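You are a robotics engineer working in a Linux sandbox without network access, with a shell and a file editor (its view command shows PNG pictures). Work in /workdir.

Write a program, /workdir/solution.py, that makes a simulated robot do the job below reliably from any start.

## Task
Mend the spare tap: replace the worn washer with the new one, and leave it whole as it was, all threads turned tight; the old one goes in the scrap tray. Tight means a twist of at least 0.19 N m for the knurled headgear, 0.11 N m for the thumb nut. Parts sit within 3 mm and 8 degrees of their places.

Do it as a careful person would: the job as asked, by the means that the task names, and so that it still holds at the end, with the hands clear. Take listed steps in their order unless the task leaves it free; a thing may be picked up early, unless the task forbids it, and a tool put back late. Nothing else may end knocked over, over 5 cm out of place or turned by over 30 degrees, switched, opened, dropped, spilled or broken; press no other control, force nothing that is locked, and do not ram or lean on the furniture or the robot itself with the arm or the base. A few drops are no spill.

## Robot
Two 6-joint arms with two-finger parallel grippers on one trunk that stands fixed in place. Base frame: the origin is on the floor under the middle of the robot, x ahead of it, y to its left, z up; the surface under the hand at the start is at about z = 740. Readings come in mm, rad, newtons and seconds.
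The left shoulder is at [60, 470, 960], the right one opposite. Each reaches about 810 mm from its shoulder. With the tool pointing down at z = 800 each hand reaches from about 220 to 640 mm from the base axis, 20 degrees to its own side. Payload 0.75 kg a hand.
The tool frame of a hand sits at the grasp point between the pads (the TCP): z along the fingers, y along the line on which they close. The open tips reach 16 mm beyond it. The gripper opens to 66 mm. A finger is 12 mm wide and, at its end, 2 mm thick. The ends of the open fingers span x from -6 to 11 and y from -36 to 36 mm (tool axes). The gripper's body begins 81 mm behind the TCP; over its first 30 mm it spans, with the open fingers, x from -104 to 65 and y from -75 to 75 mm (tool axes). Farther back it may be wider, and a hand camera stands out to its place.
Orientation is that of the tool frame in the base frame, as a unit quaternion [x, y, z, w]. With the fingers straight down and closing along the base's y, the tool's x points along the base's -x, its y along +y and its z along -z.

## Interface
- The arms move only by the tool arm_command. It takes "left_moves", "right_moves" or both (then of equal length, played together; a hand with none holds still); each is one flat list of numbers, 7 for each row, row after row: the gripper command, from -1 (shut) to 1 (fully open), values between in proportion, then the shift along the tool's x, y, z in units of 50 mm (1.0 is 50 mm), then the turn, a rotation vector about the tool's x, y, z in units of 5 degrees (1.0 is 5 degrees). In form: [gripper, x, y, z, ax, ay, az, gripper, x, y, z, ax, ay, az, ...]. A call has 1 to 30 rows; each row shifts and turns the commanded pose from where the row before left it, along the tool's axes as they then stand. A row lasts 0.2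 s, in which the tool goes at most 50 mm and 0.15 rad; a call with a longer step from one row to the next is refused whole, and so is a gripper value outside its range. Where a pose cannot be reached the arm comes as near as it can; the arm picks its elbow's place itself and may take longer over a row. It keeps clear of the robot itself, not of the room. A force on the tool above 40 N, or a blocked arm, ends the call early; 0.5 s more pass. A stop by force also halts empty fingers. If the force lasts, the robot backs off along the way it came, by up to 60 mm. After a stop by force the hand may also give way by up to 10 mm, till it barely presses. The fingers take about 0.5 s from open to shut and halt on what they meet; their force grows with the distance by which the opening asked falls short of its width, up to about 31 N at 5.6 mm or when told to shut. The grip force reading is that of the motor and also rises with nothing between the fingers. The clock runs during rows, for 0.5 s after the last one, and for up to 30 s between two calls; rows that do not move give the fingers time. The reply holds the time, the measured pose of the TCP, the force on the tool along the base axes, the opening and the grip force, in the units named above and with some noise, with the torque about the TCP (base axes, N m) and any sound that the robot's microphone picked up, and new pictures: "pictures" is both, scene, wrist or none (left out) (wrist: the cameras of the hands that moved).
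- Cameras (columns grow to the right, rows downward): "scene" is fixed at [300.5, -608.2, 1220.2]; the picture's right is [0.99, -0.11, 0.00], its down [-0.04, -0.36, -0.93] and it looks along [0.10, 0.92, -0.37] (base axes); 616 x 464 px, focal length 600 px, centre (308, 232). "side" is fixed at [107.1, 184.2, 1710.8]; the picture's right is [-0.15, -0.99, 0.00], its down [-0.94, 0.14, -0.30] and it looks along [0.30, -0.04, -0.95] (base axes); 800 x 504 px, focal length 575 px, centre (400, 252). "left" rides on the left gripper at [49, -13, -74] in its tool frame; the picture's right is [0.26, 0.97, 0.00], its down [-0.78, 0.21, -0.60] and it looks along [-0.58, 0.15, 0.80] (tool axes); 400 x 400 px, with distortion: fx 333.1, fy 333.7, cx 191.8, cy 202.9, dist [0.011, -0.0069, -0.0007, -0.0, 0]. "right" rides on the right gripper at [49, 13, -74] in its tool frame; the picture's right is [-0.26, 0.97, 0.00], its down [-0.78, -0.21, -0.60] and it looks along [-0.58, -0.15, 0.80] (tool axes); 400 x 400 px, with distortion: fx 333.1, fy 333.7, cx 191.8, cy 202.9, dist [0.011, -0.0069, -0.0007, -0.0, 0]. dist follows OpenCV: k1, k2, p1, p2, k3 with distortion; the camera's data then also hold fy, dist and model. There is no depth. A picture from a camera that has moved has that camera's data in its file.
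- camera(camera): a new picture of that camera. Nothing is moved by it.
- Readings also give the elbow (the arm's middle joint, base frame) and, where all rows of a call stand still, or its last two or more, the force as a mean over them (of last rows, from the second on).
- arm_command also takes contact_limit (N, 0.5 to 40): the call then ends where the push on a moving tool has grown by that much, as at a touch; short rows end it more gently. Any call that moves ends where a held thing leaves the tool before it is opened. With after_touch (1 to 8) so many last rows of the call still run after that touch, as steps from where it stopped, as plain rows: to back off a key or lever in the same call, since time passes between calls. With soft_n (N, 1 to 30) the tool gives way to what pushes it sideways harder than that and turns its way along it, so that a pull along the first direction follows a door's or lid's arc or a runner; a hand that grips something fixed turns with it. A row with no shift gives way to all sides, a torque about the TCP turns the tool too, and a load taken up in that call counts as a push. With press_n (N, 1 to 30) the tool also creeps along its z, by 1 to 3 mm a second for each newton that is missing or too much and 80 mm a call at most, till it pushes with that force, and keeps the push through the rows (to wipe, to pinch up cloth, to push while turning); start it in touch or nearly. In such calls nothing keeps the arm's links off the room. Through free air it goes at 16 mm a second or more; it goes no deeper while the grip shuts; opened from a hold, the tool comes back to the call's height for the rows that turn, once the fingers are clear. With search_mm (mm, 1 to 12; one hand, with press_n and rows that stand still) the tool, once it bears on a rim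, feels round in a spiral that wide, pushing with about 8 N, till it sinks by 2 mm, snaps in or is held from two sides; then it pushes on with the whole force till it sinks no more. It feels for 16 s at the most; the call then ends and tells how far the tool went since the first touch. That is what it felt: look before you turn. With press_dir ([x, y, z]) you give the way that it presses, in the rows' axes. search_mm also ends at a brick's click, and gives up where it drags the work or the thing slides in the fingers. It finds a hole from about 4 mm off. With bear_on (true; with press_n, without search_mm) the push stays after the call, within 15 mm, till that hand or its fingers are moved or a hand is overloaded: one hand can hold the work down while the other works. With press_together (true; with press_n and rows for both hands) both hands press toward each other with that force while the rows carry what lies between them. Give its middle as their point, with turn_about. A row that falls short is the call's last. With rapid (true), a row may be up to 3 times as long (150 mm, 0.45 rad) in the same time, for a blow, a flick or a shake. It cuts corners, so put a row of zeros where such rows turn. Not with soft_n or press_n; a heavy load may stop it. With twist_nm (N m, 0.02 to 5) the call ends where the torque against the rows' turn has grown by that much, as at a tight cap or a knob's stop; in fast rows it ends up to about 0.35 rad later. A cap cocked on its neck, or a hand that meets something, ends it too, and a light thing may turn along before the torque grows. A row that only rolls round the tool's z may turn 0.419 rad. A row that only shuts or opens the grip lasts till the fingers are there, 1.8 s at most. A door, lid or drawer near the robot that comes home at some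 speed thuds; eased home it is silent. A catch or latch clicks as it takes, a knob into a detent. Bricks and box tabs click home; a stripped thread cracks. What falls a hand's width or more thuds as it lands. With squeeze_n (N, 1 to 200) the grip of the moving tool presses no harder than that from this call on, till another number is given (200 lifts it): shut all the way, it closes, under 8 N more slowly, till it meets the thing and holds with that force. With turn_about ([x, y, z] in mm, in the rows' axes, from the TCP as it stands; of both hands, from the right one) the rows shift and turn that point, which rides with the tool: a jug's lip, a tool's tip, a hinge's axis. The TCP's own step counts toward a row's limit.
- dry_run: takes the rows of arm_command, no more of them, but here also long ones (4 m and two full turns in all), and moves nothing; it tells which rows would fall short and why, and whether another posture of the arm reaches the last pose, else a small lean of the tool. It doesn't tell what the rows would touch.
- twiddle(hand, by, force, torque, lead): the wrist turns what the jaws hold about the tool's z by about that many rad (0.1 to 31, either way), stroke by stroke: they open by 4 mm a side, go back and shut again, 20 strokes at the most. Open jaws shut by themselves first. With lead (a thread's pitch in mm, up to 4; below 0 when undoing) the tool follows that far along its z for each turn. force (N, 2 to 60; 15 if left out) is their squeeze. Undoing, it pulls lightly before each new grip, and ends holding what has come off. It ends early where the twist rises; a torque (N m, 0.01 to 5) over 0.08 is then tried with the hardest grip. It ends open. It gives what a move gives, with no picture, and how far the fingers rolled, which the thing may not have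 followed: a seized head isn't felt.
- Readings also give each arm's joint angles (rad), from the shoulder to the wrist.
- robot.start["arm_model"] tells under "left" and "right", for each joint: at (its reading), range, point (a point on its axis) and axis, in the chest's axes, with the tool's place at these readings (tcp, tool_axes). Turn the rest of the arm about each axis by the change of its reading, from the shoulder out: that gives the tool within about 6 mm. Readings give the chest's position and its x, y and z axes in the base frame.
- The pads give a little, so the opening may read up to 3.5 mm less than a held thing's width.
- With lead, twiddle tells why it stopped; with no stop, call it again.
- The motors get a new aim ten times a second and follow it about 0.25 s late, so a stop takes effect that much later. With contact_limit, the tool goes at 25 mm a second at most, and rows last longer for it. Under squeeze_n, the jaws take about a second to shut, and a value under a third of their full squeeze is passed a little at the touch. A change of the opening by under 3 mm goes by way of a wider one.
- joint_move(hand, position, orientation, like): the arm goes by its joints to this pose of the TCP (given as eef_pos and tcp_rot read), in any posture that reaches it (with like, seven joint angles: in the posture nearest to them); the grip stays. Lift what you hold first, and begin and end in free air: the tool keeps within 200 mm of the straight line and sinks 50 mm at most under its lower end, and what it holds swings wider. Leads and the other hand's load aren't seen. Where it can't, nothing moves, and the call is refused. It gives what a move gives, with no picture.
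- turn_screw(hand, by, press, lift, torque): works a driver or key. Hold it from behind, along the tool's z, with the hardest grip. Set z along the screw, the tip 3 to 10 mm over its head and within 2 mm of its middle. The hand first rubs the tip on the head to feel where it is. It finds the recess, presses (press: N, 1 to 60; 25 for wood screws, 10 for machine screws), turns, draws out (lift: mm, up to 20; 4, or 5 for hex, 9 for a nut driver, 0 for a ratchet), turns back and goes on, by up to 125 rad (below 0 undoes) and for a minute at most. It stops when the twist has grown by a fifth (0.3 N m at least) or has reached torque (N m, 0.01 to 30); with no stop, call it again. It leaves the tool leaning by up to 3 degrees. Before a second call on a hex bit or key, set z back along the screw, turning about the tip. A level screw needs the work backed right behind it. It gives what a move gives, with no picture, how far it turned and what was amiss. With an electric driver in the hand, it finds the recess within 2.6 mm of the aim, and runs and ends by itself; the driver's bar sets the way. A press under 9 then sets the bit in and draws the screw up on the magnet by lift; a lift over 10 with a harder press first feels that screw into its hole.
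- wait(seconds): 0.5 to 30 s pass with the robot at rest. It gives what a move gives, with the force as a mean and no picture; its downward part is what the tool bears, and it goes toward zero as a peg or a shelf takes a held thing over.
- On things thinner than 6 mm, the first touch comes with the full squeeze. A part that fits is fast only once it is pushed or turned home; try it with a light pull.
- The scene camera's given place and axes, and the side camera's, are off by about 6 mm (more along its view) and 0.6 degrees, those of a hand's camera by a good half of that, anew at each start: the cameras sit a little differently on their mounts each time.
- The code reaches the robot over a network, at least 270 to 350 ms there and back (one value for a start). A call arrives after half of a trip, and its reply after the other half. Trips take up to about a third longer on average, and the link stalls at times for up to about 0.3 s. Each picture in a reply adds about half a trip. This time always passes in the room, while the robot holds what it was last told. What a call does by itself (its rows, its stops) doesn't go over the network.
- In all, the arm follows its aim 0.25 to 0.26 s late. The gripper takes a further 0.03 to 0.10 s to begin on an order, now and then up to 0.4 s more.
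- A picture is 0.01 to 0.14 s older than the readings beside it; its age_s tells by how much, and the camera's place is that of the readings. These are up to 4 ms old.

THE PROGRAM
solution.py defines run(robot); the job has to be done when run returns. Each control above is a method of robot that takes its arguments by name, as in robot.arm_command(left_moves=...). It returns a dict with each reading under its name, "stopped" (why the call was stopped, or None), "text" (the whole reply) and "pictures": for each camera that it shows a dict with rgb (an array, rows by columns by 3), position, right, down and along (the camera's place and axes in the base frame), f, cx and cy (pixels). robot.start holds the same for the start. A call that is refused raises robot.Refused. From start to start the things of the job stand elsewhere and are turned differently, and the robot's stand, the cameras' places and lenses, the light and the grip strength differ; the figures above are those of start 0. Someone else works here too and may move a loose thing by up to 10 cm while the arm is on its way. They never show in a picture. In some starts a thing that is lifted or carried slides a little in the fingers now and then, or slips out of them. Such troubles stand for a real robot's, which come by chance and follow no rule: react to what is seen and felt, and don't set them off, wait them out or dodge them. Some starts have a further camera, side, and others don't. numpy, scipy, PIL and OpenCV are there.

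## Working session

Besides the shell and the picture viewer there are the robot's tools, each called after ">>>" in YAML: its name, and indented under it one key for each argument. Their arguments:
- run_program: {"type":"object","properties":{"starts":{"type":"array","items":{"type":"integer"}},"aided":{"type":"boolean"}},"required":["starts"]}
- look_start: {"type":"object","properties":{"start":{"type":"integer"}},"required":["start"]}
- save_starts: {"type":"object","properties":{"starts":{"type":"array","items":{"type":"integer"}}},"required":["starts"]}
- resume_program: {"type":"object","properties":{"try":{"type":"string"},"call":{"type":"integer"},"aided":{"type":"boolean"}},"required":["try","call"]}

Start 0 reads:
clock: 0.0
left_eef_pos: [349.6, 313.1, 1079.2]
left_tcp_rot: [0.001, 1.0, 0.004, -0.01]
left_wrist_force: [-0.5, -0.6, 0.2]
left_torque: [0.04, 0.03, -0.02]
left_width: 66.0
left_finger_force: 0.0
left_joint angles: [0.496, -0.086, 0.0, 1.606, 0.002, 1.642, 0.494]
left_elbow: [90.0, 454.0, 1264.1]
right_eef_pos: [287.3, -5.8, 1031.4]
right_tcp_rot: [-0.004, 1.0, -0.011, -0.005]
right_wrist_force: [0.6, 0.8, 1.2]
right_torque: [-0.04, -0.01, -0.02]
right_width: 66.0
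right_finger_force: 0.1
right_joint angles: [1.115, 0.653, 0.0, 0.688, 0.002, 1.826, 1.107]
right_elbow: [160.9, -264.0, 1162.1]
chest position: [0.0, -0.1, 960.1]
chest axes: [[1.0, -0.0002, 0.0], [0.0002, 1.0, 0.0], [0.0, 0.0, 1.0]]
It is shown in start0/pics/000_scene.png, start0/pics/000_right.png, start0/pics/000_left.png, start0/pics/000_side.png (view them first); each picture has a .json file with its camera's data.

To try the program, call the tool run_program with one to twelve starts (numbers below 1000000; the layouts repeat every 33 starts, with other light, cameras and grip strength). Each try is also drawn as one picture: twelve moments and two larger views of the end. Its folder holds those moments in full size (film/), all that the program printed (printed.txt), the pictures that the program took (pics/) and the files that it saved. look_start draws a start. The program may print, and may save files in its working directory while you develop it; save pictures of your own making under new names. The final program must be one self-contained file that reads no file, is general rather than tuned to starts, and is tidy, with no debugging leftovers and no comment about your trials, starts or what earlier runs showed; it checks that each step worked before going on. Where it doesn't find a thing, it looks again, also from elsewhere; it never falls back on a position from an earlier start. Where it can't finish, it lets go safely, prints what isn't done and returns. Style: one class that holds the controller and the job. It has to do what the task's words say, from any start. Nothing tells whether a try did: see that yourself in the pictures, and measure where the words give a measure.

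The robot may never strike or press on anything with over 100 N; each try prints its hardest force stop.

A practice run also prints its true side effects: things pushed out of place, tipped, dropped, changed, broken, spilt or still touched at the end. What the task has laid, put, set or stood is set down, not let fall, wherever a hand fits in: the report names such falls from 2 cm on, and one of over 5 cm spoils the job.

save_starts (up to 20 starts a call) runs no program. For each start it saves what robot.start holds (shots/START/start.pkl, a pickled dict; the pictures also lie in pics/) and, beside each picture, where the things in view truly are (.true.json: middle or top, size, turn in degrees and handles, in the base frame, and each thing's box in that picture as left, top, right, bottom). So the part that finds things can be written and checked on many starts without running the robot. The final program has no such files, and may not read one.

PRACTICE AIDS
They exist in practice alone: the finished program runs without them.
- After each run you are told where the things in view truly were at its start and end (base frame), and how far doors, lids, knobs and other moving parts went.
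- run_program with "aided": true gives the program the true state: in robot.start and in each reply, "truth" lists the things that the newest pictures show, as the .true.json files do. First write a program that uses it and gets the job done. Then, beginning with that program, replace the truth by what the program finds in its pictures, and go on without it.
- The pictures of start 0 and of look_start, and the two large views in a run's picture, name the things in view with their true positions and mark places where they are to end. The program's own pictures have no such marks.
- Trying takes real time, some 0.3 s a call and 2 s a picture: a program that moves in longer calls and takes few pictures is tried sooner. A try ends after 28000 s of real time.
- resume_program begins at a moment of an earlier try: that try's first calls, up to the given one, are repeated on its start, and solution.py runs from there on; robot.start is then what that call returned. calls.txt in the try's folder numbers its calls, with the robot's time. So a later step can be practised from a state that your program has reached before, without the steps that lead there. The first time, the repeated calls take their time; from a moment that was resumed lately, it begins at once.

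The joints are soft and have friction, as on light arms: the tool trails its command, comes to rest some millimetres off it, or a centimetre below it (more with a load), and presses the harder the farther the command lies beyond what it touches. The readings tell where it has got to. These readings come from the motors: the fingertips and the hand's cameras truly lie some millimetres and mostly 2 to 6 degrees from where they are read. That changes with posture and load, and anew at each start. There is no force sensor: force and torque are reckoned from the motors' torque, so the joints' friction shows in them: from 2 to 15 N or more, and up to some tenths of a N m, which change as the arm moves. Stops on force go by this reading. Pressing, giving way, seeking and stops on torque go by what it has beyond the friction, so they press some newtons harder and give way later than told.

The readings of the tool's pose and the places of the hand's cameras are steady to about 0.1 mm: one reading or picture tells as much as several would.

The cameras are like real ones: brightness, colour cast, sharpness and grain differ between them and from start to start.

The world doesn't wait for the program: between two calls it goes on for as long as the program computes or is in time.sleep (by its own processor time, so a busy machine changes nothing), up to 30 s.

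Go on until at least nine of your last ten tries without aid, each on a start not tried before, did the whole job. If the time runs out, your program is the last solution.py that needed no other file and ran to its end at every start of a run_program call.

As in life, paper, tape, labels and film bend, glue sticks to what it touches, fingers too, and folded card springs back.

```bash
cd /workdir; ls -laR . | head -50; for f in start0/pics/*.json; do echo $f; cat $f; echo; done; nproc; free -g; python3 -V
```

```text
.:
total 16
drwxr-xr-x  4 agent agent 4096 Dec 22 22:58 .
drwxr-xr-x 22 root  root  4096 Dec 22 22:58 ..
drwxr-xr-x  2 agent agent 4096 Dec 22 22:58 pics
drwxr-xr-x  3 agent agent 4096 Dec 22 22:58 start0

./pics:
total 8
drwxr-xr-x 2 agent agent 4096 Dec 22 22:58 .
drwxr-xr-x 4 agent agent 4096 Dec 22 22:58 ..

./start0:
total 12
drwxr-xr-x 3 agent agent 4096 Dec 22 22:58 .
drwxr-xr-x 4 agent agent 4096 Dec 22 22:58 ..
drwxr-xr-x 2 agent agent 4096 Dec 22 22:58 pics

./start0/pics:
total 1536
drwxr-xr-x 2 agent agent   4096 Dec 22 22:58 .
drwxr-xr-x 3 agent agent   4096 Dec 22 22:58 ..
-rw-r--r-- 1 agent agent    271 Jan  1  1970 000_left.json
-rw-r--r-- 1 agent agent 248516 Jan  1  1970 000_left.png
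-rw-r--r-- 1 agent agent    270 Jan  1  1970 000_right.json
-rw-r--r-- 1 agent agent 226848 Jan  1  1970 000_right.png
-rw-r--r-- 1 agent agent    195 Jan  1  1970 000_scene.json
-rw-r--r-- 1 agent agent 483572 Jan  1  1970 000_scene.png
-rw-r--r-- 1 agent agent    197 Jan  1  1970 000_side.json
-rw-r--r-- 1 agent agent 579575 Jan  1  1970 000_side.png
start0/pics/000_left.json
{"position": [302.3, 299.3, 1154.9], "right": [-0.2553, 0.9668, 0.0141], "down": [0.7859, 0.199, 0.5855], "along": [0.5632, 0.1605, -0.8106], "f": 333.1, "cx": 191.8, "cy": 202.9, "fy": 333.7, "dist": [0.011, -0.0069, -0.0007, -0.0, 0], "model": "radial", "age_s": 0.032}
start0/pics/000_right.json
{"position": [240.0, 7.5, 1106.2], "right": [0.2467, 0.9689, -0.0211], "down": [0.7829, -0.1865, 0.5935], "along": [0.571, -0.163, -0.8046], "f": 333.1, "cx": 191.8, "cy": 202.9, "fy": 333.7, "dist": [0.011, -0.0069, -0.0007, -0.0, 0], "model": "radial", "age_s": 0.045}
start0/pics/000_scene.json
{"position": [300.5, -608.2, 1220.2], "right": [0.9943, -0.107, 0.0], "down": [-0.0393, -0.365, -0.9302], "along": [0.0995, 0.9248, -0.3671], "f": 600.1, "cx": 308.0, "cy": 232.0, "age_s": 0.063}
start0/pics/000_side.json
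{"position": [107.1, 184.2, 1710.8], "right": [-0.1475, -0.9891, 0.0], "down": [-0.9436, 0.1407, -0.2996], "along": [0.2964, -0.0442, -0.9541], "f": 575.0, "cx": 400.0, "cy": 252.0, "age_s": 0.087}
2
               total        used        free      shared  buff/cache   available
Mem:               3           0           3           0           0           3
Swap:              0           0           0
Python 3.13.15
```

View /workdir/start0/pics/000_scene.png

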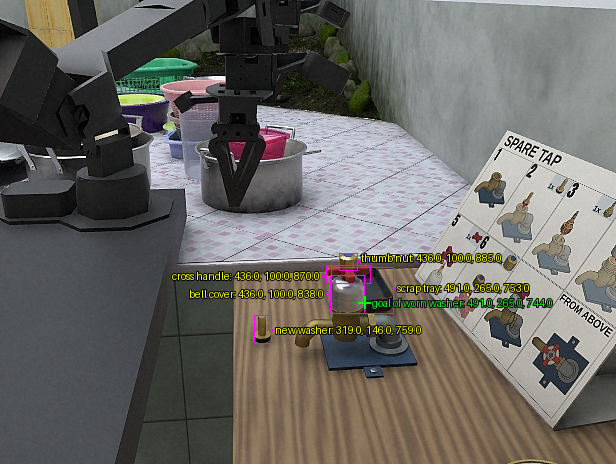

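View /workdir/start0/pics/000_right.png

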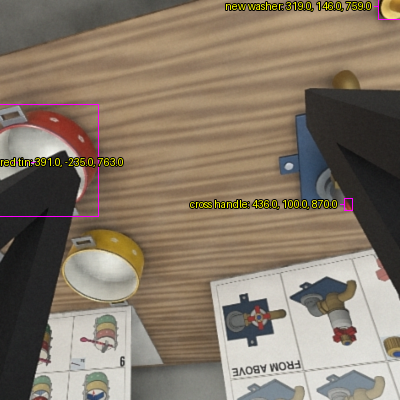

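View /workdir/start0/pics/000_left.png

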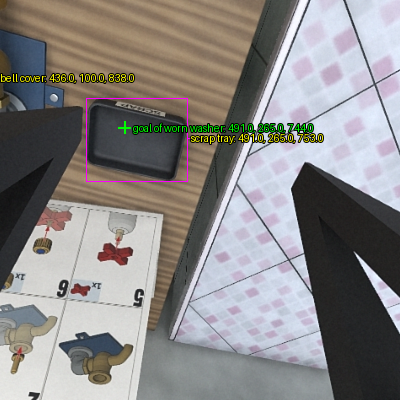

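View /workdir/start0/pics/000_side.png

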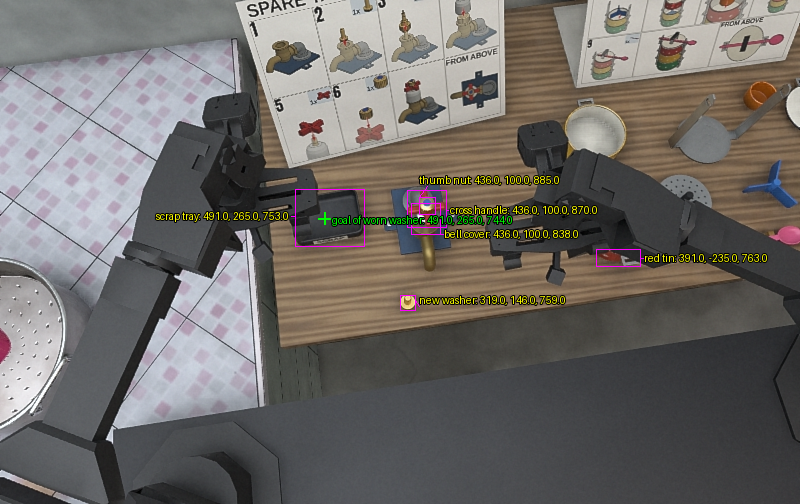

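>>> save_starts:
  starts: [0,1,2,3,4,5,6,7,8,9,10,11,12,13,14,15,16,17,18,19]

```text
shots/0: start.pkl, pics/000_scene.true.json, pics/000_right.true.json, pics/000_left.true.json, pics/000_side.true.json
shots/1: start.pkl, pics/000_scene.true.json, pics/000_right.true.json, pics/000_left.true.json, pics/000_side.true.json
shots/2: start.pkl, pics/000_scene.true.json, pics/000_right.true.json, pics/000_left.true.json, pics/000_side.true.json
shots/3: start.pkl, pics/000_scene.true.json, pics/000_right.true.json, pics/000_left.true.json, pics/000_side.true.json
shots/4: start.pkl, pics/000_scene.true.json, pics/000_right.true.json, pics/000_left.true.json, pics/000_side.true.json
shots/5: start.pkl, pics/000_scene.true.json, pics/000_right.true.json, pics/000_left.true.json, pics/000_side.true.json
shots/6: start.pkl, pics/000_scene.true.json, pics/000_right.true.json, pics/000_left.true.json, pics/000_side.true.json
shots/7: start.pkl, pics/000_scene.true.json, pics/000_right.true.json, pics/000_left.true.json, pics/000_side.true.json
shots/8: start.pkl, pics/000_scene.true.json, pics/000_right.true.json, pics/000_left.true.json, pics/000_side.true.json
shots/9: start.pkl, pics/000_scene.true.json, pics/000_right.true.json, pics/000_left.true.json, pics/000_side.true.json
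shots/10: start.pkl, pics/000_scene.true.json, pics/000_right.true.json, pics/000_left.true.json, pics/000_side.true.json
shots/11: start.pkl, pics/000_scene.true.json, pics/000_right.true.json, pics/000_left.true.json, pics/000_side.true.json
shots/12: start.pkl, pics/000_scene.true.json, pics/000_right.true.json, pics/000_left.true.json, pics/000_side.true.json
shots/13: start.pkl, pics/000_scene.true.json, pics/000_right.true.json, pics/000_left.true.json, pics/000_side.true.json
shots/14: start.pkl, pics/000_scene.true.json, pics/000_right.true.json, pics/000_left.true.json, pics/000_side.true.json
shots/15: start.pkl, pics/000_scene.true.json, pics/000_right.true.json, pics/000_left.true.json, pics/000_side.true.json
shots/16: start.pkl, pics/000_scene.true.json, pics/000_right.true.json, pics/000_left.true.json, pics/000_side.true.json
shots/17: start.pkl, pics/000_scene.true.json, pics/000_right.true.json, pics/000_left.true.json, pics/000_side.true.json
shots/18: start.pkl, pics/000_scene.true.json, pics/000_right.true.json, pics/000_left.true.json, pics/000_side.true.json
shots/19: start.pkl, pics/000_scene.true.json, pics/000_right.true.json, pics/000_left.true.json, pics/000_side.true.json
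```

>>> look_start:
  start: 1

```text
clock: 0.0
left_eef_pos: [329.1, 258.4, 1073.0]
left_tcp_rot: [0.001, 1.0, 0.006, -0.008]
left_wrist_force: [-0.9, 0.0, 0.1]
left_torque: [0.0, 0.07, -0.02]
left_width: 66.0
left_finger_force: 0.1
left_joint angles: [0.667, -0.044, 0.0, 1.58, 0.0, 1.625, 0.663]
left_elbow: [97.0, 440.9, 1262.0]
right_eef_pos: [285.6, -31.9, 1070.2]
right_tcp_rot: [-0.003, 1.0, -0.011, -0.006]
right_wrist_force: [-0.4, 0.1, 1.2]
right_torque: [0.04, -0.01, 0.01]
right_width: 66.0
right_finger_force: 0.1
right_joint angles: [1.094, 0.565, 0.0, 0.705, 0.002, 1.895, 1.087]
right_elbow: [156.9, -282.9, 1181.0]
chest position: [0.0, -0.1, 960.0]
chest axes: [[1.0, -0.0002, 0.0], [0.0002, 1.0, 0.0], [0.0, 0.0, 1.0]]
pictures: runs/002_start1/pics/000_scene.png, runs/002_start1/pics/000_right.png, runs/002_start1/pics/000_left.png, runs/002_start1/pics/000_side.png
```

```bash
cd /workdir; ls -R shots/0 runs; for f in shots/0/pics/*.true.json; do echo $f; cat $f; echo; done; python3 -c "
import pickle
d=pickle.load(open('shots/0/start.pkl','rb'))
for k,v in d.items():
    if k=='pictures':
        for c,p in v.items(): print(c,{a:(b if a!='rgb' else b.shape) for a,b in p.items()})
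    else: print(k,repr(v))
"; pip list 2>/dev/null
```

```text
runs:
002_start1

runs/002_start1:
pics

runs/002_start1/pics:
000_left.json
000_left.png
000_right.json
000_right.png
000_scene.json
000_scene.png
000_side.json
000_side.png

shots/0:
pics
start.pkl

shots/0/pics:
000_left.json
000_left.png
000_left.true.json
000_right.json
000_right.png
000_right.true.json
000_scene.json
000_scene.png
000_scene.true.json
000_side.json
000_side.png
000_side.true.json
shots/0/pics/000_left.true.json
{"time_s": 0.0, "things": [{"name": "new washer", "centre": [319.0, 146.0, 759.0], "size": [25.0, 25.0, 39.0], "yaw": -176.0, "tilt": 0, "foot_top_z": [740.0, 779.0]}, {"name": "bell cover", "centre": [436.0, 100.0, 838.0], "size": [48.0, 48.0, 40.0], "yaw": -90.0, "tilt": 0, "foot_top_z": [818.0, 858.0], "box": [-18, 59, -7, 97]}, {"name": "cross handle", "centre": [436.0, 100.0, 870.0], "size": [60.0, 60.0, 12.0], "yaw": -90.0, "tilt": 0, "foot_top_z": [864.0, 877.0]}, {"name": "thumb nut", "centre": [436.0, 100.0, 885.0], "size": [23.0, 23.0, 16.0], "yaw": -90.0, "tilt": 0, "foot_top_z": [877.0, 893.0]}, {"name": "scrap", "top": [491.0, 265.0, 744.0], "size": [114.0, 79.0], "yaw": -88.0}, {"name": "scrap tray", "centre": [491.0, 265.0, 753.0], "size": [120.0, 85.0, 26.0], "yaw": -88.0, "tilt": 0, "foot_top_z": [740.0, 766.0], "box": [86, 98, 187, 181]}, {"name": "red tin", "centre": [391.0, -235.0, 763.0], "size": [143.0, 111.0, 46.0], "yaw": 0.0, "tilt": 0, "foot_top_z": [740.0, 786.0]}]}
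shots/0/pics/000_right.true.json
{"time_s": 0.0, "things": [{"name": "new washer", "centre": [319.0, 146.0, 759.0], "size": [25.0, 25.0, 39.0], "yaw": -176.0, "tilt": 0, "foot_top_z": [740.0, 779.0], "box": [378, -7, 401, 19]}, {"name": "bell cover", "centre": [436.0, 100.0, 838.0], "size": [48.0, 48.0, 40.0], "yaw": -90.0, "tilt": 0, "foot_top_z": [818.0, 858.0]}, {"name": "cross handle", "centre": [436.0, 100.0, 870.0], "size": [60.0, 60.0, 12.0], "yaw": -90.0, "tilt": 0, "foot_top_z": [864.0, 877.0], "box": [344, 198, 352, 210]}, {"name": "thumb nut", "centre": [436.0, 100.0, 885.0], "size": [23.0, 23.0, 16.0], "yaw": -90.0, "tilt": 0, "foot_top_z": [877.0, 893.0]}, {"name": "scrap", "top": [491.0, 265.0, 744.0], "size": [114.0, 79.0], "yaw": -88.0}, {"name": "scrap tray", "centre": [491.0, 265.0, 753.0], "size": [120.0, 85.0, 26.0], "yaw": -88.0, "tilt": 0, "foot_top_z": [740.0, 766.0]}, {"name": "red tin", "centre": [391.0, -235.0, 763.0], "size": [143.0, 111.0, 46.0], "yaw": 0.0, "tilt": 0, "foot_top_z": [740.0, 786.0], "box": [-12, 104, 98, 216]}]}
shots/0/pics/000_scene.true.json
{"time_s": 0.0, "things": [{"name": "new washer", "centre": [319.0, 146.0, 759.0], "size": [25.0, 25.0, 39.0], "yaw": -176.0, "tilt": 0, "foot_top_z": [740.0, 779.0], "box": [254, 315, 271, 343]}, {"name": "bell cover", "centre": [436.0, 100.0, 838.0], "size": [48.0, 48.0, 40.0], "yaw": -90.0, "tilt": 0, "foot_top_z": [818.0, 858.0], "box": [330, 275, 364, 313]}, {"name": "cross handle", "centre": [436.0, 100.0, 870.0], "size": [60.0, 60.0, 12.0], "yaw": -90.0, "tilt": 0, "foot_top_z": [864.0, 877.0], "box": [326, 265, 370, 283]}, {"name": "thumb nut", "centre": [436.0, 100.0, 885.0], "size": [23.0, 23.0, 16.0], "yaw": -90.0, "tilt": 0, "foot_top_z": [877.0, 893.0], "box": [339, 253, 357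, 270]}, {"name": "scrap", "top": [491.0, 265.0, 744.0], "size": [114.0, 79.0], "yaw": -88.0}, {"name": "scrap tray", "centre": [491.0, 265.0, 753.0], "size": [120.0, 85.0, 26.0], "yaw": -88.0, "tilt": 0, "foot_top_z": [740.0, 766.0], "box": [331, 267, 393, 313]}, {"name": "red tin", "centre": [391.0, -235.0, 763.0], "size": [143.0, 111.0, 46.0], "yaw": 0.0, "tilt": 0, "foot_top_z": [740.0, 786.0]}]}
shots/0/pics/000_side.true.json
{"time_s": 0.0, "things": [{"name": "new washer", "centre": [319.0, 146.0, 759.0], "size": [25.0, 25.0, 39.0], "yaw": -176.0, "tilt": 0, "foot_top_z": [740.0, 779.0], "box": [400, 295, 415, 310]}, {"name": "bell cover", "centre": [436.0, 100.0, 838.0], "size": [48.0, 48.0, 40.0], "yaw": -90.0, "tilt": 0, "foot_top_z": [818.0, 858.0], "box": [411, 203, 440, 234]}, {"name": "cross handle", "centre": [436.0, 100.0, 870.0], "size": [60.0, 60.0, 12.0], "yaw": -90.0, "tilt": 0, "foot_top_z": [864.0, 877.0], "box": [407, 190, 446, 227]}, {"name": "thumb nut", "centre": [436.0, 100.0, 885.0], "size": [23.0, 23.0, 16.0], "yaw": -90.0, "tilt": 0, "foot_top_z": [877.0, 893.0], "box": [419, 197, 435, 214]}, {"name": "scrap", "top": [491.0, 265.0, 744.0], "size": [114.0, 79.0], "yaw": -88.0}, {"name": "scrap tray", "centre": [491.0, 265.0, 753.0], "size": [120.0, 85.0, 26.0], "yaw": -88.0, "tilt": 0, "foot_top_z": [740.0, 766.0], "box": [295, 189, 364, 246]}, {"name": "red tin", "centre": [391.0, -235.0, 763.0], "size": [143.0, 111.0, 46.0], "yaw": 0.0, "tilt": 0, "foot_top_z": [740.0, 786.0], "box": [596, 249, 640, 266]}]}
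stopped None
text 'clock: 0.0\nleft_eef_pos: [349.6, 313.1, 1079.2]\nleft_tcp_rot: [0.001, 1.0, 0.004, -0.01]\nleft_wrist_force: [-0.5, -0.6, 0.2]\nleft_torque: [0.04, 0.03, -0.02]\nleft_width: 66.0\nleft_finger_force: 0.0\nleft_joint angles: [0.496, -0.086, 0.0, 1.606, 0.002, 1.642, 0.494]\nleft_elbow: [90.0, 454.0, 1264.1]\nright_eef_pos: [287.3, -5.8, 1031.4]\nright_tcp_rot: [-0.004, 1.0, -0.011, -0.005]\nright_wrist_force: [0.6, 0.8, 1.2]\nright_torque: [-0.04, -0.01, -0.02]\nright_width: 66.0\nright_finger_force: 0.1\nright_joint angles: [1.115, 0.653, 0.0, 0.688, 0.002, 1.826, 1.107]\nright_elbow: [160.9, -264.0, 1162.1]\nchest position: [0.0, -0.1, 960.1]\nchest axes: [[1.0, -0.0002, 0.0], [0.0002, 1.0, 0.0], [0.0, 0.0, 1.0]]'
clock 0.0
left_eef_pos [349.6, 313.1, 1079.2]
left_tcp_rot [0.001, 1.0, 0.004, -0.01]
left_wrist_force [-0.5, -0.6, 0.2]
left_torque [0.04, 0.03, -0.02]
left_width 66.0
left_finger_force 0.0
left_joint angles [0.496, -0.086, 0.0, 1.606, 0.002, 1.642, 0.494]
left_elbow [90.0, 454.0, 1264.1]
right_eef_pos [287.3, -5.8, 1031.4]
right_tcp_rot [-0.004, 1.0, -0.011, -0.005]
right_wrist_force [0.6, 0.8, 1.2]
right_torque [-0.04, -0.01, -0.02]
right_width 66.0
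right_finger_force 0.1
right_joint angles [1.115, 0.653, 0.0, 0.688, 0.002, 1.826, 1.107]
right_elbow [160.9, -264.0, 1162.1]
chest position [0.0, -0.1, 960.1]
chest axes [[1.0, -0.0002, 0.0], [0.0002, 1.0, 0.0], [0.0, 0.0, 1.0]]
scene {'position': array([ 300.5, -608.2, 1220.2]), 'right': array([ 0.9943, -0.107 ,  0.    ]), 'down': array([-0.0393, -0.365 , -0.9302]), 'along': array([ 0.0995,  0.9248, -0.3671]), 'f': 600.1, 'cx': 308.0, 'cy': 232.0, 'age_s': 0.063, 'rgb': (464, 616, 3)}
right {'position': array([ 240. ,    7.5, 1106.2]), 'right': array([ 0.2467,  0.9689, -0.0211]), 'down': array([ 0.7829, -0.1865,  0.5935]), 'along': array([ 0.571 , -0.163 , -0.8046]), 'f': 333.1, 'cx': 191.8, 'cy': 202.9, 'fy': 333.7, 'dist': array([ 0.011 , -0.0069, -0.0007, -0.    ,  0.    ]), 'model': 'radial', 'age_s': 0.045, 'rgb': (400, 400, 3)}
left {'position': array([ 302.3,  299.3, 1154.9]), 'right': array([-0.2553,  0.9668,  0.0141]), 'down': array([0.7859, 0.199 , 0.5855]), 'along': array([ 0.5632,  0.1605, -0.8106]), 'f': 333.1, 'cx': 191.8, 'cy': 202.9, 'fy': 333.7, 'dist': array([ 0.011 , -0.0069, -0.0007, -0.    ,  0.    ]), 'model': 'radial', 'age_s': 0.032, 'rgb': (400, 400, 3)}
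side {'position': array([ 107.1,  184.2, 1710.8]), 'right': array([-0.1475, -0.9891,  0.    ]), 'down': array([-0.9436,  0.1407, -0.2996]), 'along': array([ 0.2964, -0.0442, -0.9541]), 'f': 575.0, 'cx': 400.0, 'cy': 252.0, 'age_s': 0.087, 'rgb': (504, 800, 3)}
arm_model {'left': {'at': [0.49567, -0.08482, 0.00017, 1.60553, 0.0014, 1.64201, 0.49393], 'range': [[-3.05433, 3.05433], [-1.81514, 1.22173], [0.0, 0.0], [0.03491, 3.10669], [-3.05433, 3.05433], [-1.8326, 2.19911], [-3.05433, 3.05433]], 'point': [[60.0, 470.0, -48.0], [60.0, 470.0, 0.0], [60.0, 470.0, 0.0], [89.8, 453.9, 304.0], [265.5, 358.9, 314.0], [353.4, 311.4, 319.0], [351.4, 312.3, 214.3]], 'axis': [[0.0, 0.0, -1.0], [0.4756, 0.8797, 0.0], [0.0, 0.0, 0.0], [0.4756, 0.8797, 0.0], [-0.8786, 0.475, -0.05], [0.4756, 0.8796, -0.0014], [0.0192, -0.0088, 0.9998]], 'slides': [False, False, False, False, False, False, False], 'tcp': [349.6, 313.1, 119.3], 'tool_axes': [[-0.9998, 0.0008, 0.0185], [0.001, 1.0, 0.0087], [-0.0184, 0.0088, -0.9998]]}, 'right': {'at': [1.11544, 0.65206, 0.0, 0.68766, 0.00105, 1.82527, 1.10584], 'range': [[-3.05433, 3.05433], [-1.81514, 1.22173], [0.0, 0.0], [0.03491, 3.10669], [-3.05433, 3.05433], [-1.8326, 2.19911], [-3.05433, 3.05433]], 'point': [[60.0, -470.0, -48.1], [60.0, -470.0, 0.0], [60.0, -470.0, 0.0], [160.9, -264.0, 202.3], [246.5, -89.2, 248.1], [289.3, -1.7, 271.0], [288.2, -3.9, 166.3]], 'axis': [[0.0, 0.0, 1.0], [-0.8981, 0.4398, 0.0], [0.0, 0.0, 0.0], [-0.8981, 0.4398, 0.0], [0.4281, 0.8742, 0.229], [-0.8982, 0.4396, 0.0009], [-0.0111, -0.0206, -0.9997]], 'slides': [False, False, False, False, False, False, False], 'tcp': [287.2, -5.8, 71.3], 'tool_axes': [[-0.9999, -0.0089, 0.0105], [-0.0091, 0.9997, -0.0204], [-0.0103, -0.0205, -0.9997]]}}
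```

>>> save_starts:
  starts: [20,21,22,23,24,25,26,27,28,29,30,31,32,33,34,35,36,37,38,39]

```text
shots/20: start.pkl, pics/000_scene.true.json, pics/000_right.true.json, pics/000_left.true.json, pics/000_side.true.json
shots/21: start.pkl, pics/000_scene.true.json, pics/000_right.true.json, pics/000_left.true.json, pics/000_side.true.json
shots/22: start.pkl, pics/000_scene.true.json, pics/000_right.true.json, pics/000_left.true.json, pics/000_side.true.json
shots/23: start.pkl, pics/000_scene.true.json, pics/000_right.true.json, pics/000_left.true.json, pics/000_side.true.json
shots/24: start.pkl, pics/000_scene.true.json, pics/000_right.true.json, pics/000_left.true.json, pics/000_side.true.json
shots/25: start.pkl, pics/000_scene.true.json, pics/000_right.true.json, pics/000_left.true.json, pics/000_side.true.json
shots/26: start.pkl, pics/000_scene.true.json, pics/000_right.true.json, pics/000_left.true.json, pics/000_side.true.json
shots/27: start.pkl, pics/000_scene.true.json, pics/000_right.true.json, pics/000_left.true.json, pics/000_side.true.json
shots/28: start.pkl, pics/000_scene.true.json, pics/000_right.true.json, pics/000_left.true.json, pics/000_side.true.json
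shots/29: start.pkl, pics/000_scene.true.json, pics/000_right.true.json, pics/000_left.true.json, pics/000_side.true.json
shots/30: start.pkl, pics/000_scene.true.json, pics/000_right.true.json, pics/000_left.true.json, pics/000_side.true.json
shots/31: start.pkl, pics/000_scene.true.json, pics/000_right.true.json, pics/000_left.true.json, pics/000_side.true.json
shots/32: start.pkl, pics/000_scene.true.json, pics/000_right.true.json, pics/000_left.true.json, pics/000_side.true.json
shots/33: start.pkl, pics/000_scene.true.json, pics/000_right.true.json, pics/000_left.true.json, pics/000_side.true.json
shots/34: start.pkl, pics/000_scene.true.json, pics/000_right.true.json, pics/000_left.true.json, pics/000_side.true.json
shots/35: start.pkl, pics/000_scene.true.json, pics/000_right.true.json, pics/000_left.true.json, pics/000_side.true.json
shots/36: start.pkl, pics/000_scene.true.json, pics/000_right.true.json, pics/000_left.true.json, pics/000_side.true.json
shots/37: start.pkl, pics/000_scene.true.json, pics/000_right.true.json, pics/000_left.true.json, pics/000_side.true.json
shots/38: start.pkl, pics/000_scene.true.json, pics/000_right.true.json, pics/000_left.true.json, pics/000_side.true.json
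shots/39: start.pkl, pics/000_scene.true.json, pics/000_right.true.json, pics/000_left.true.json, pics/000_side.true.json
```

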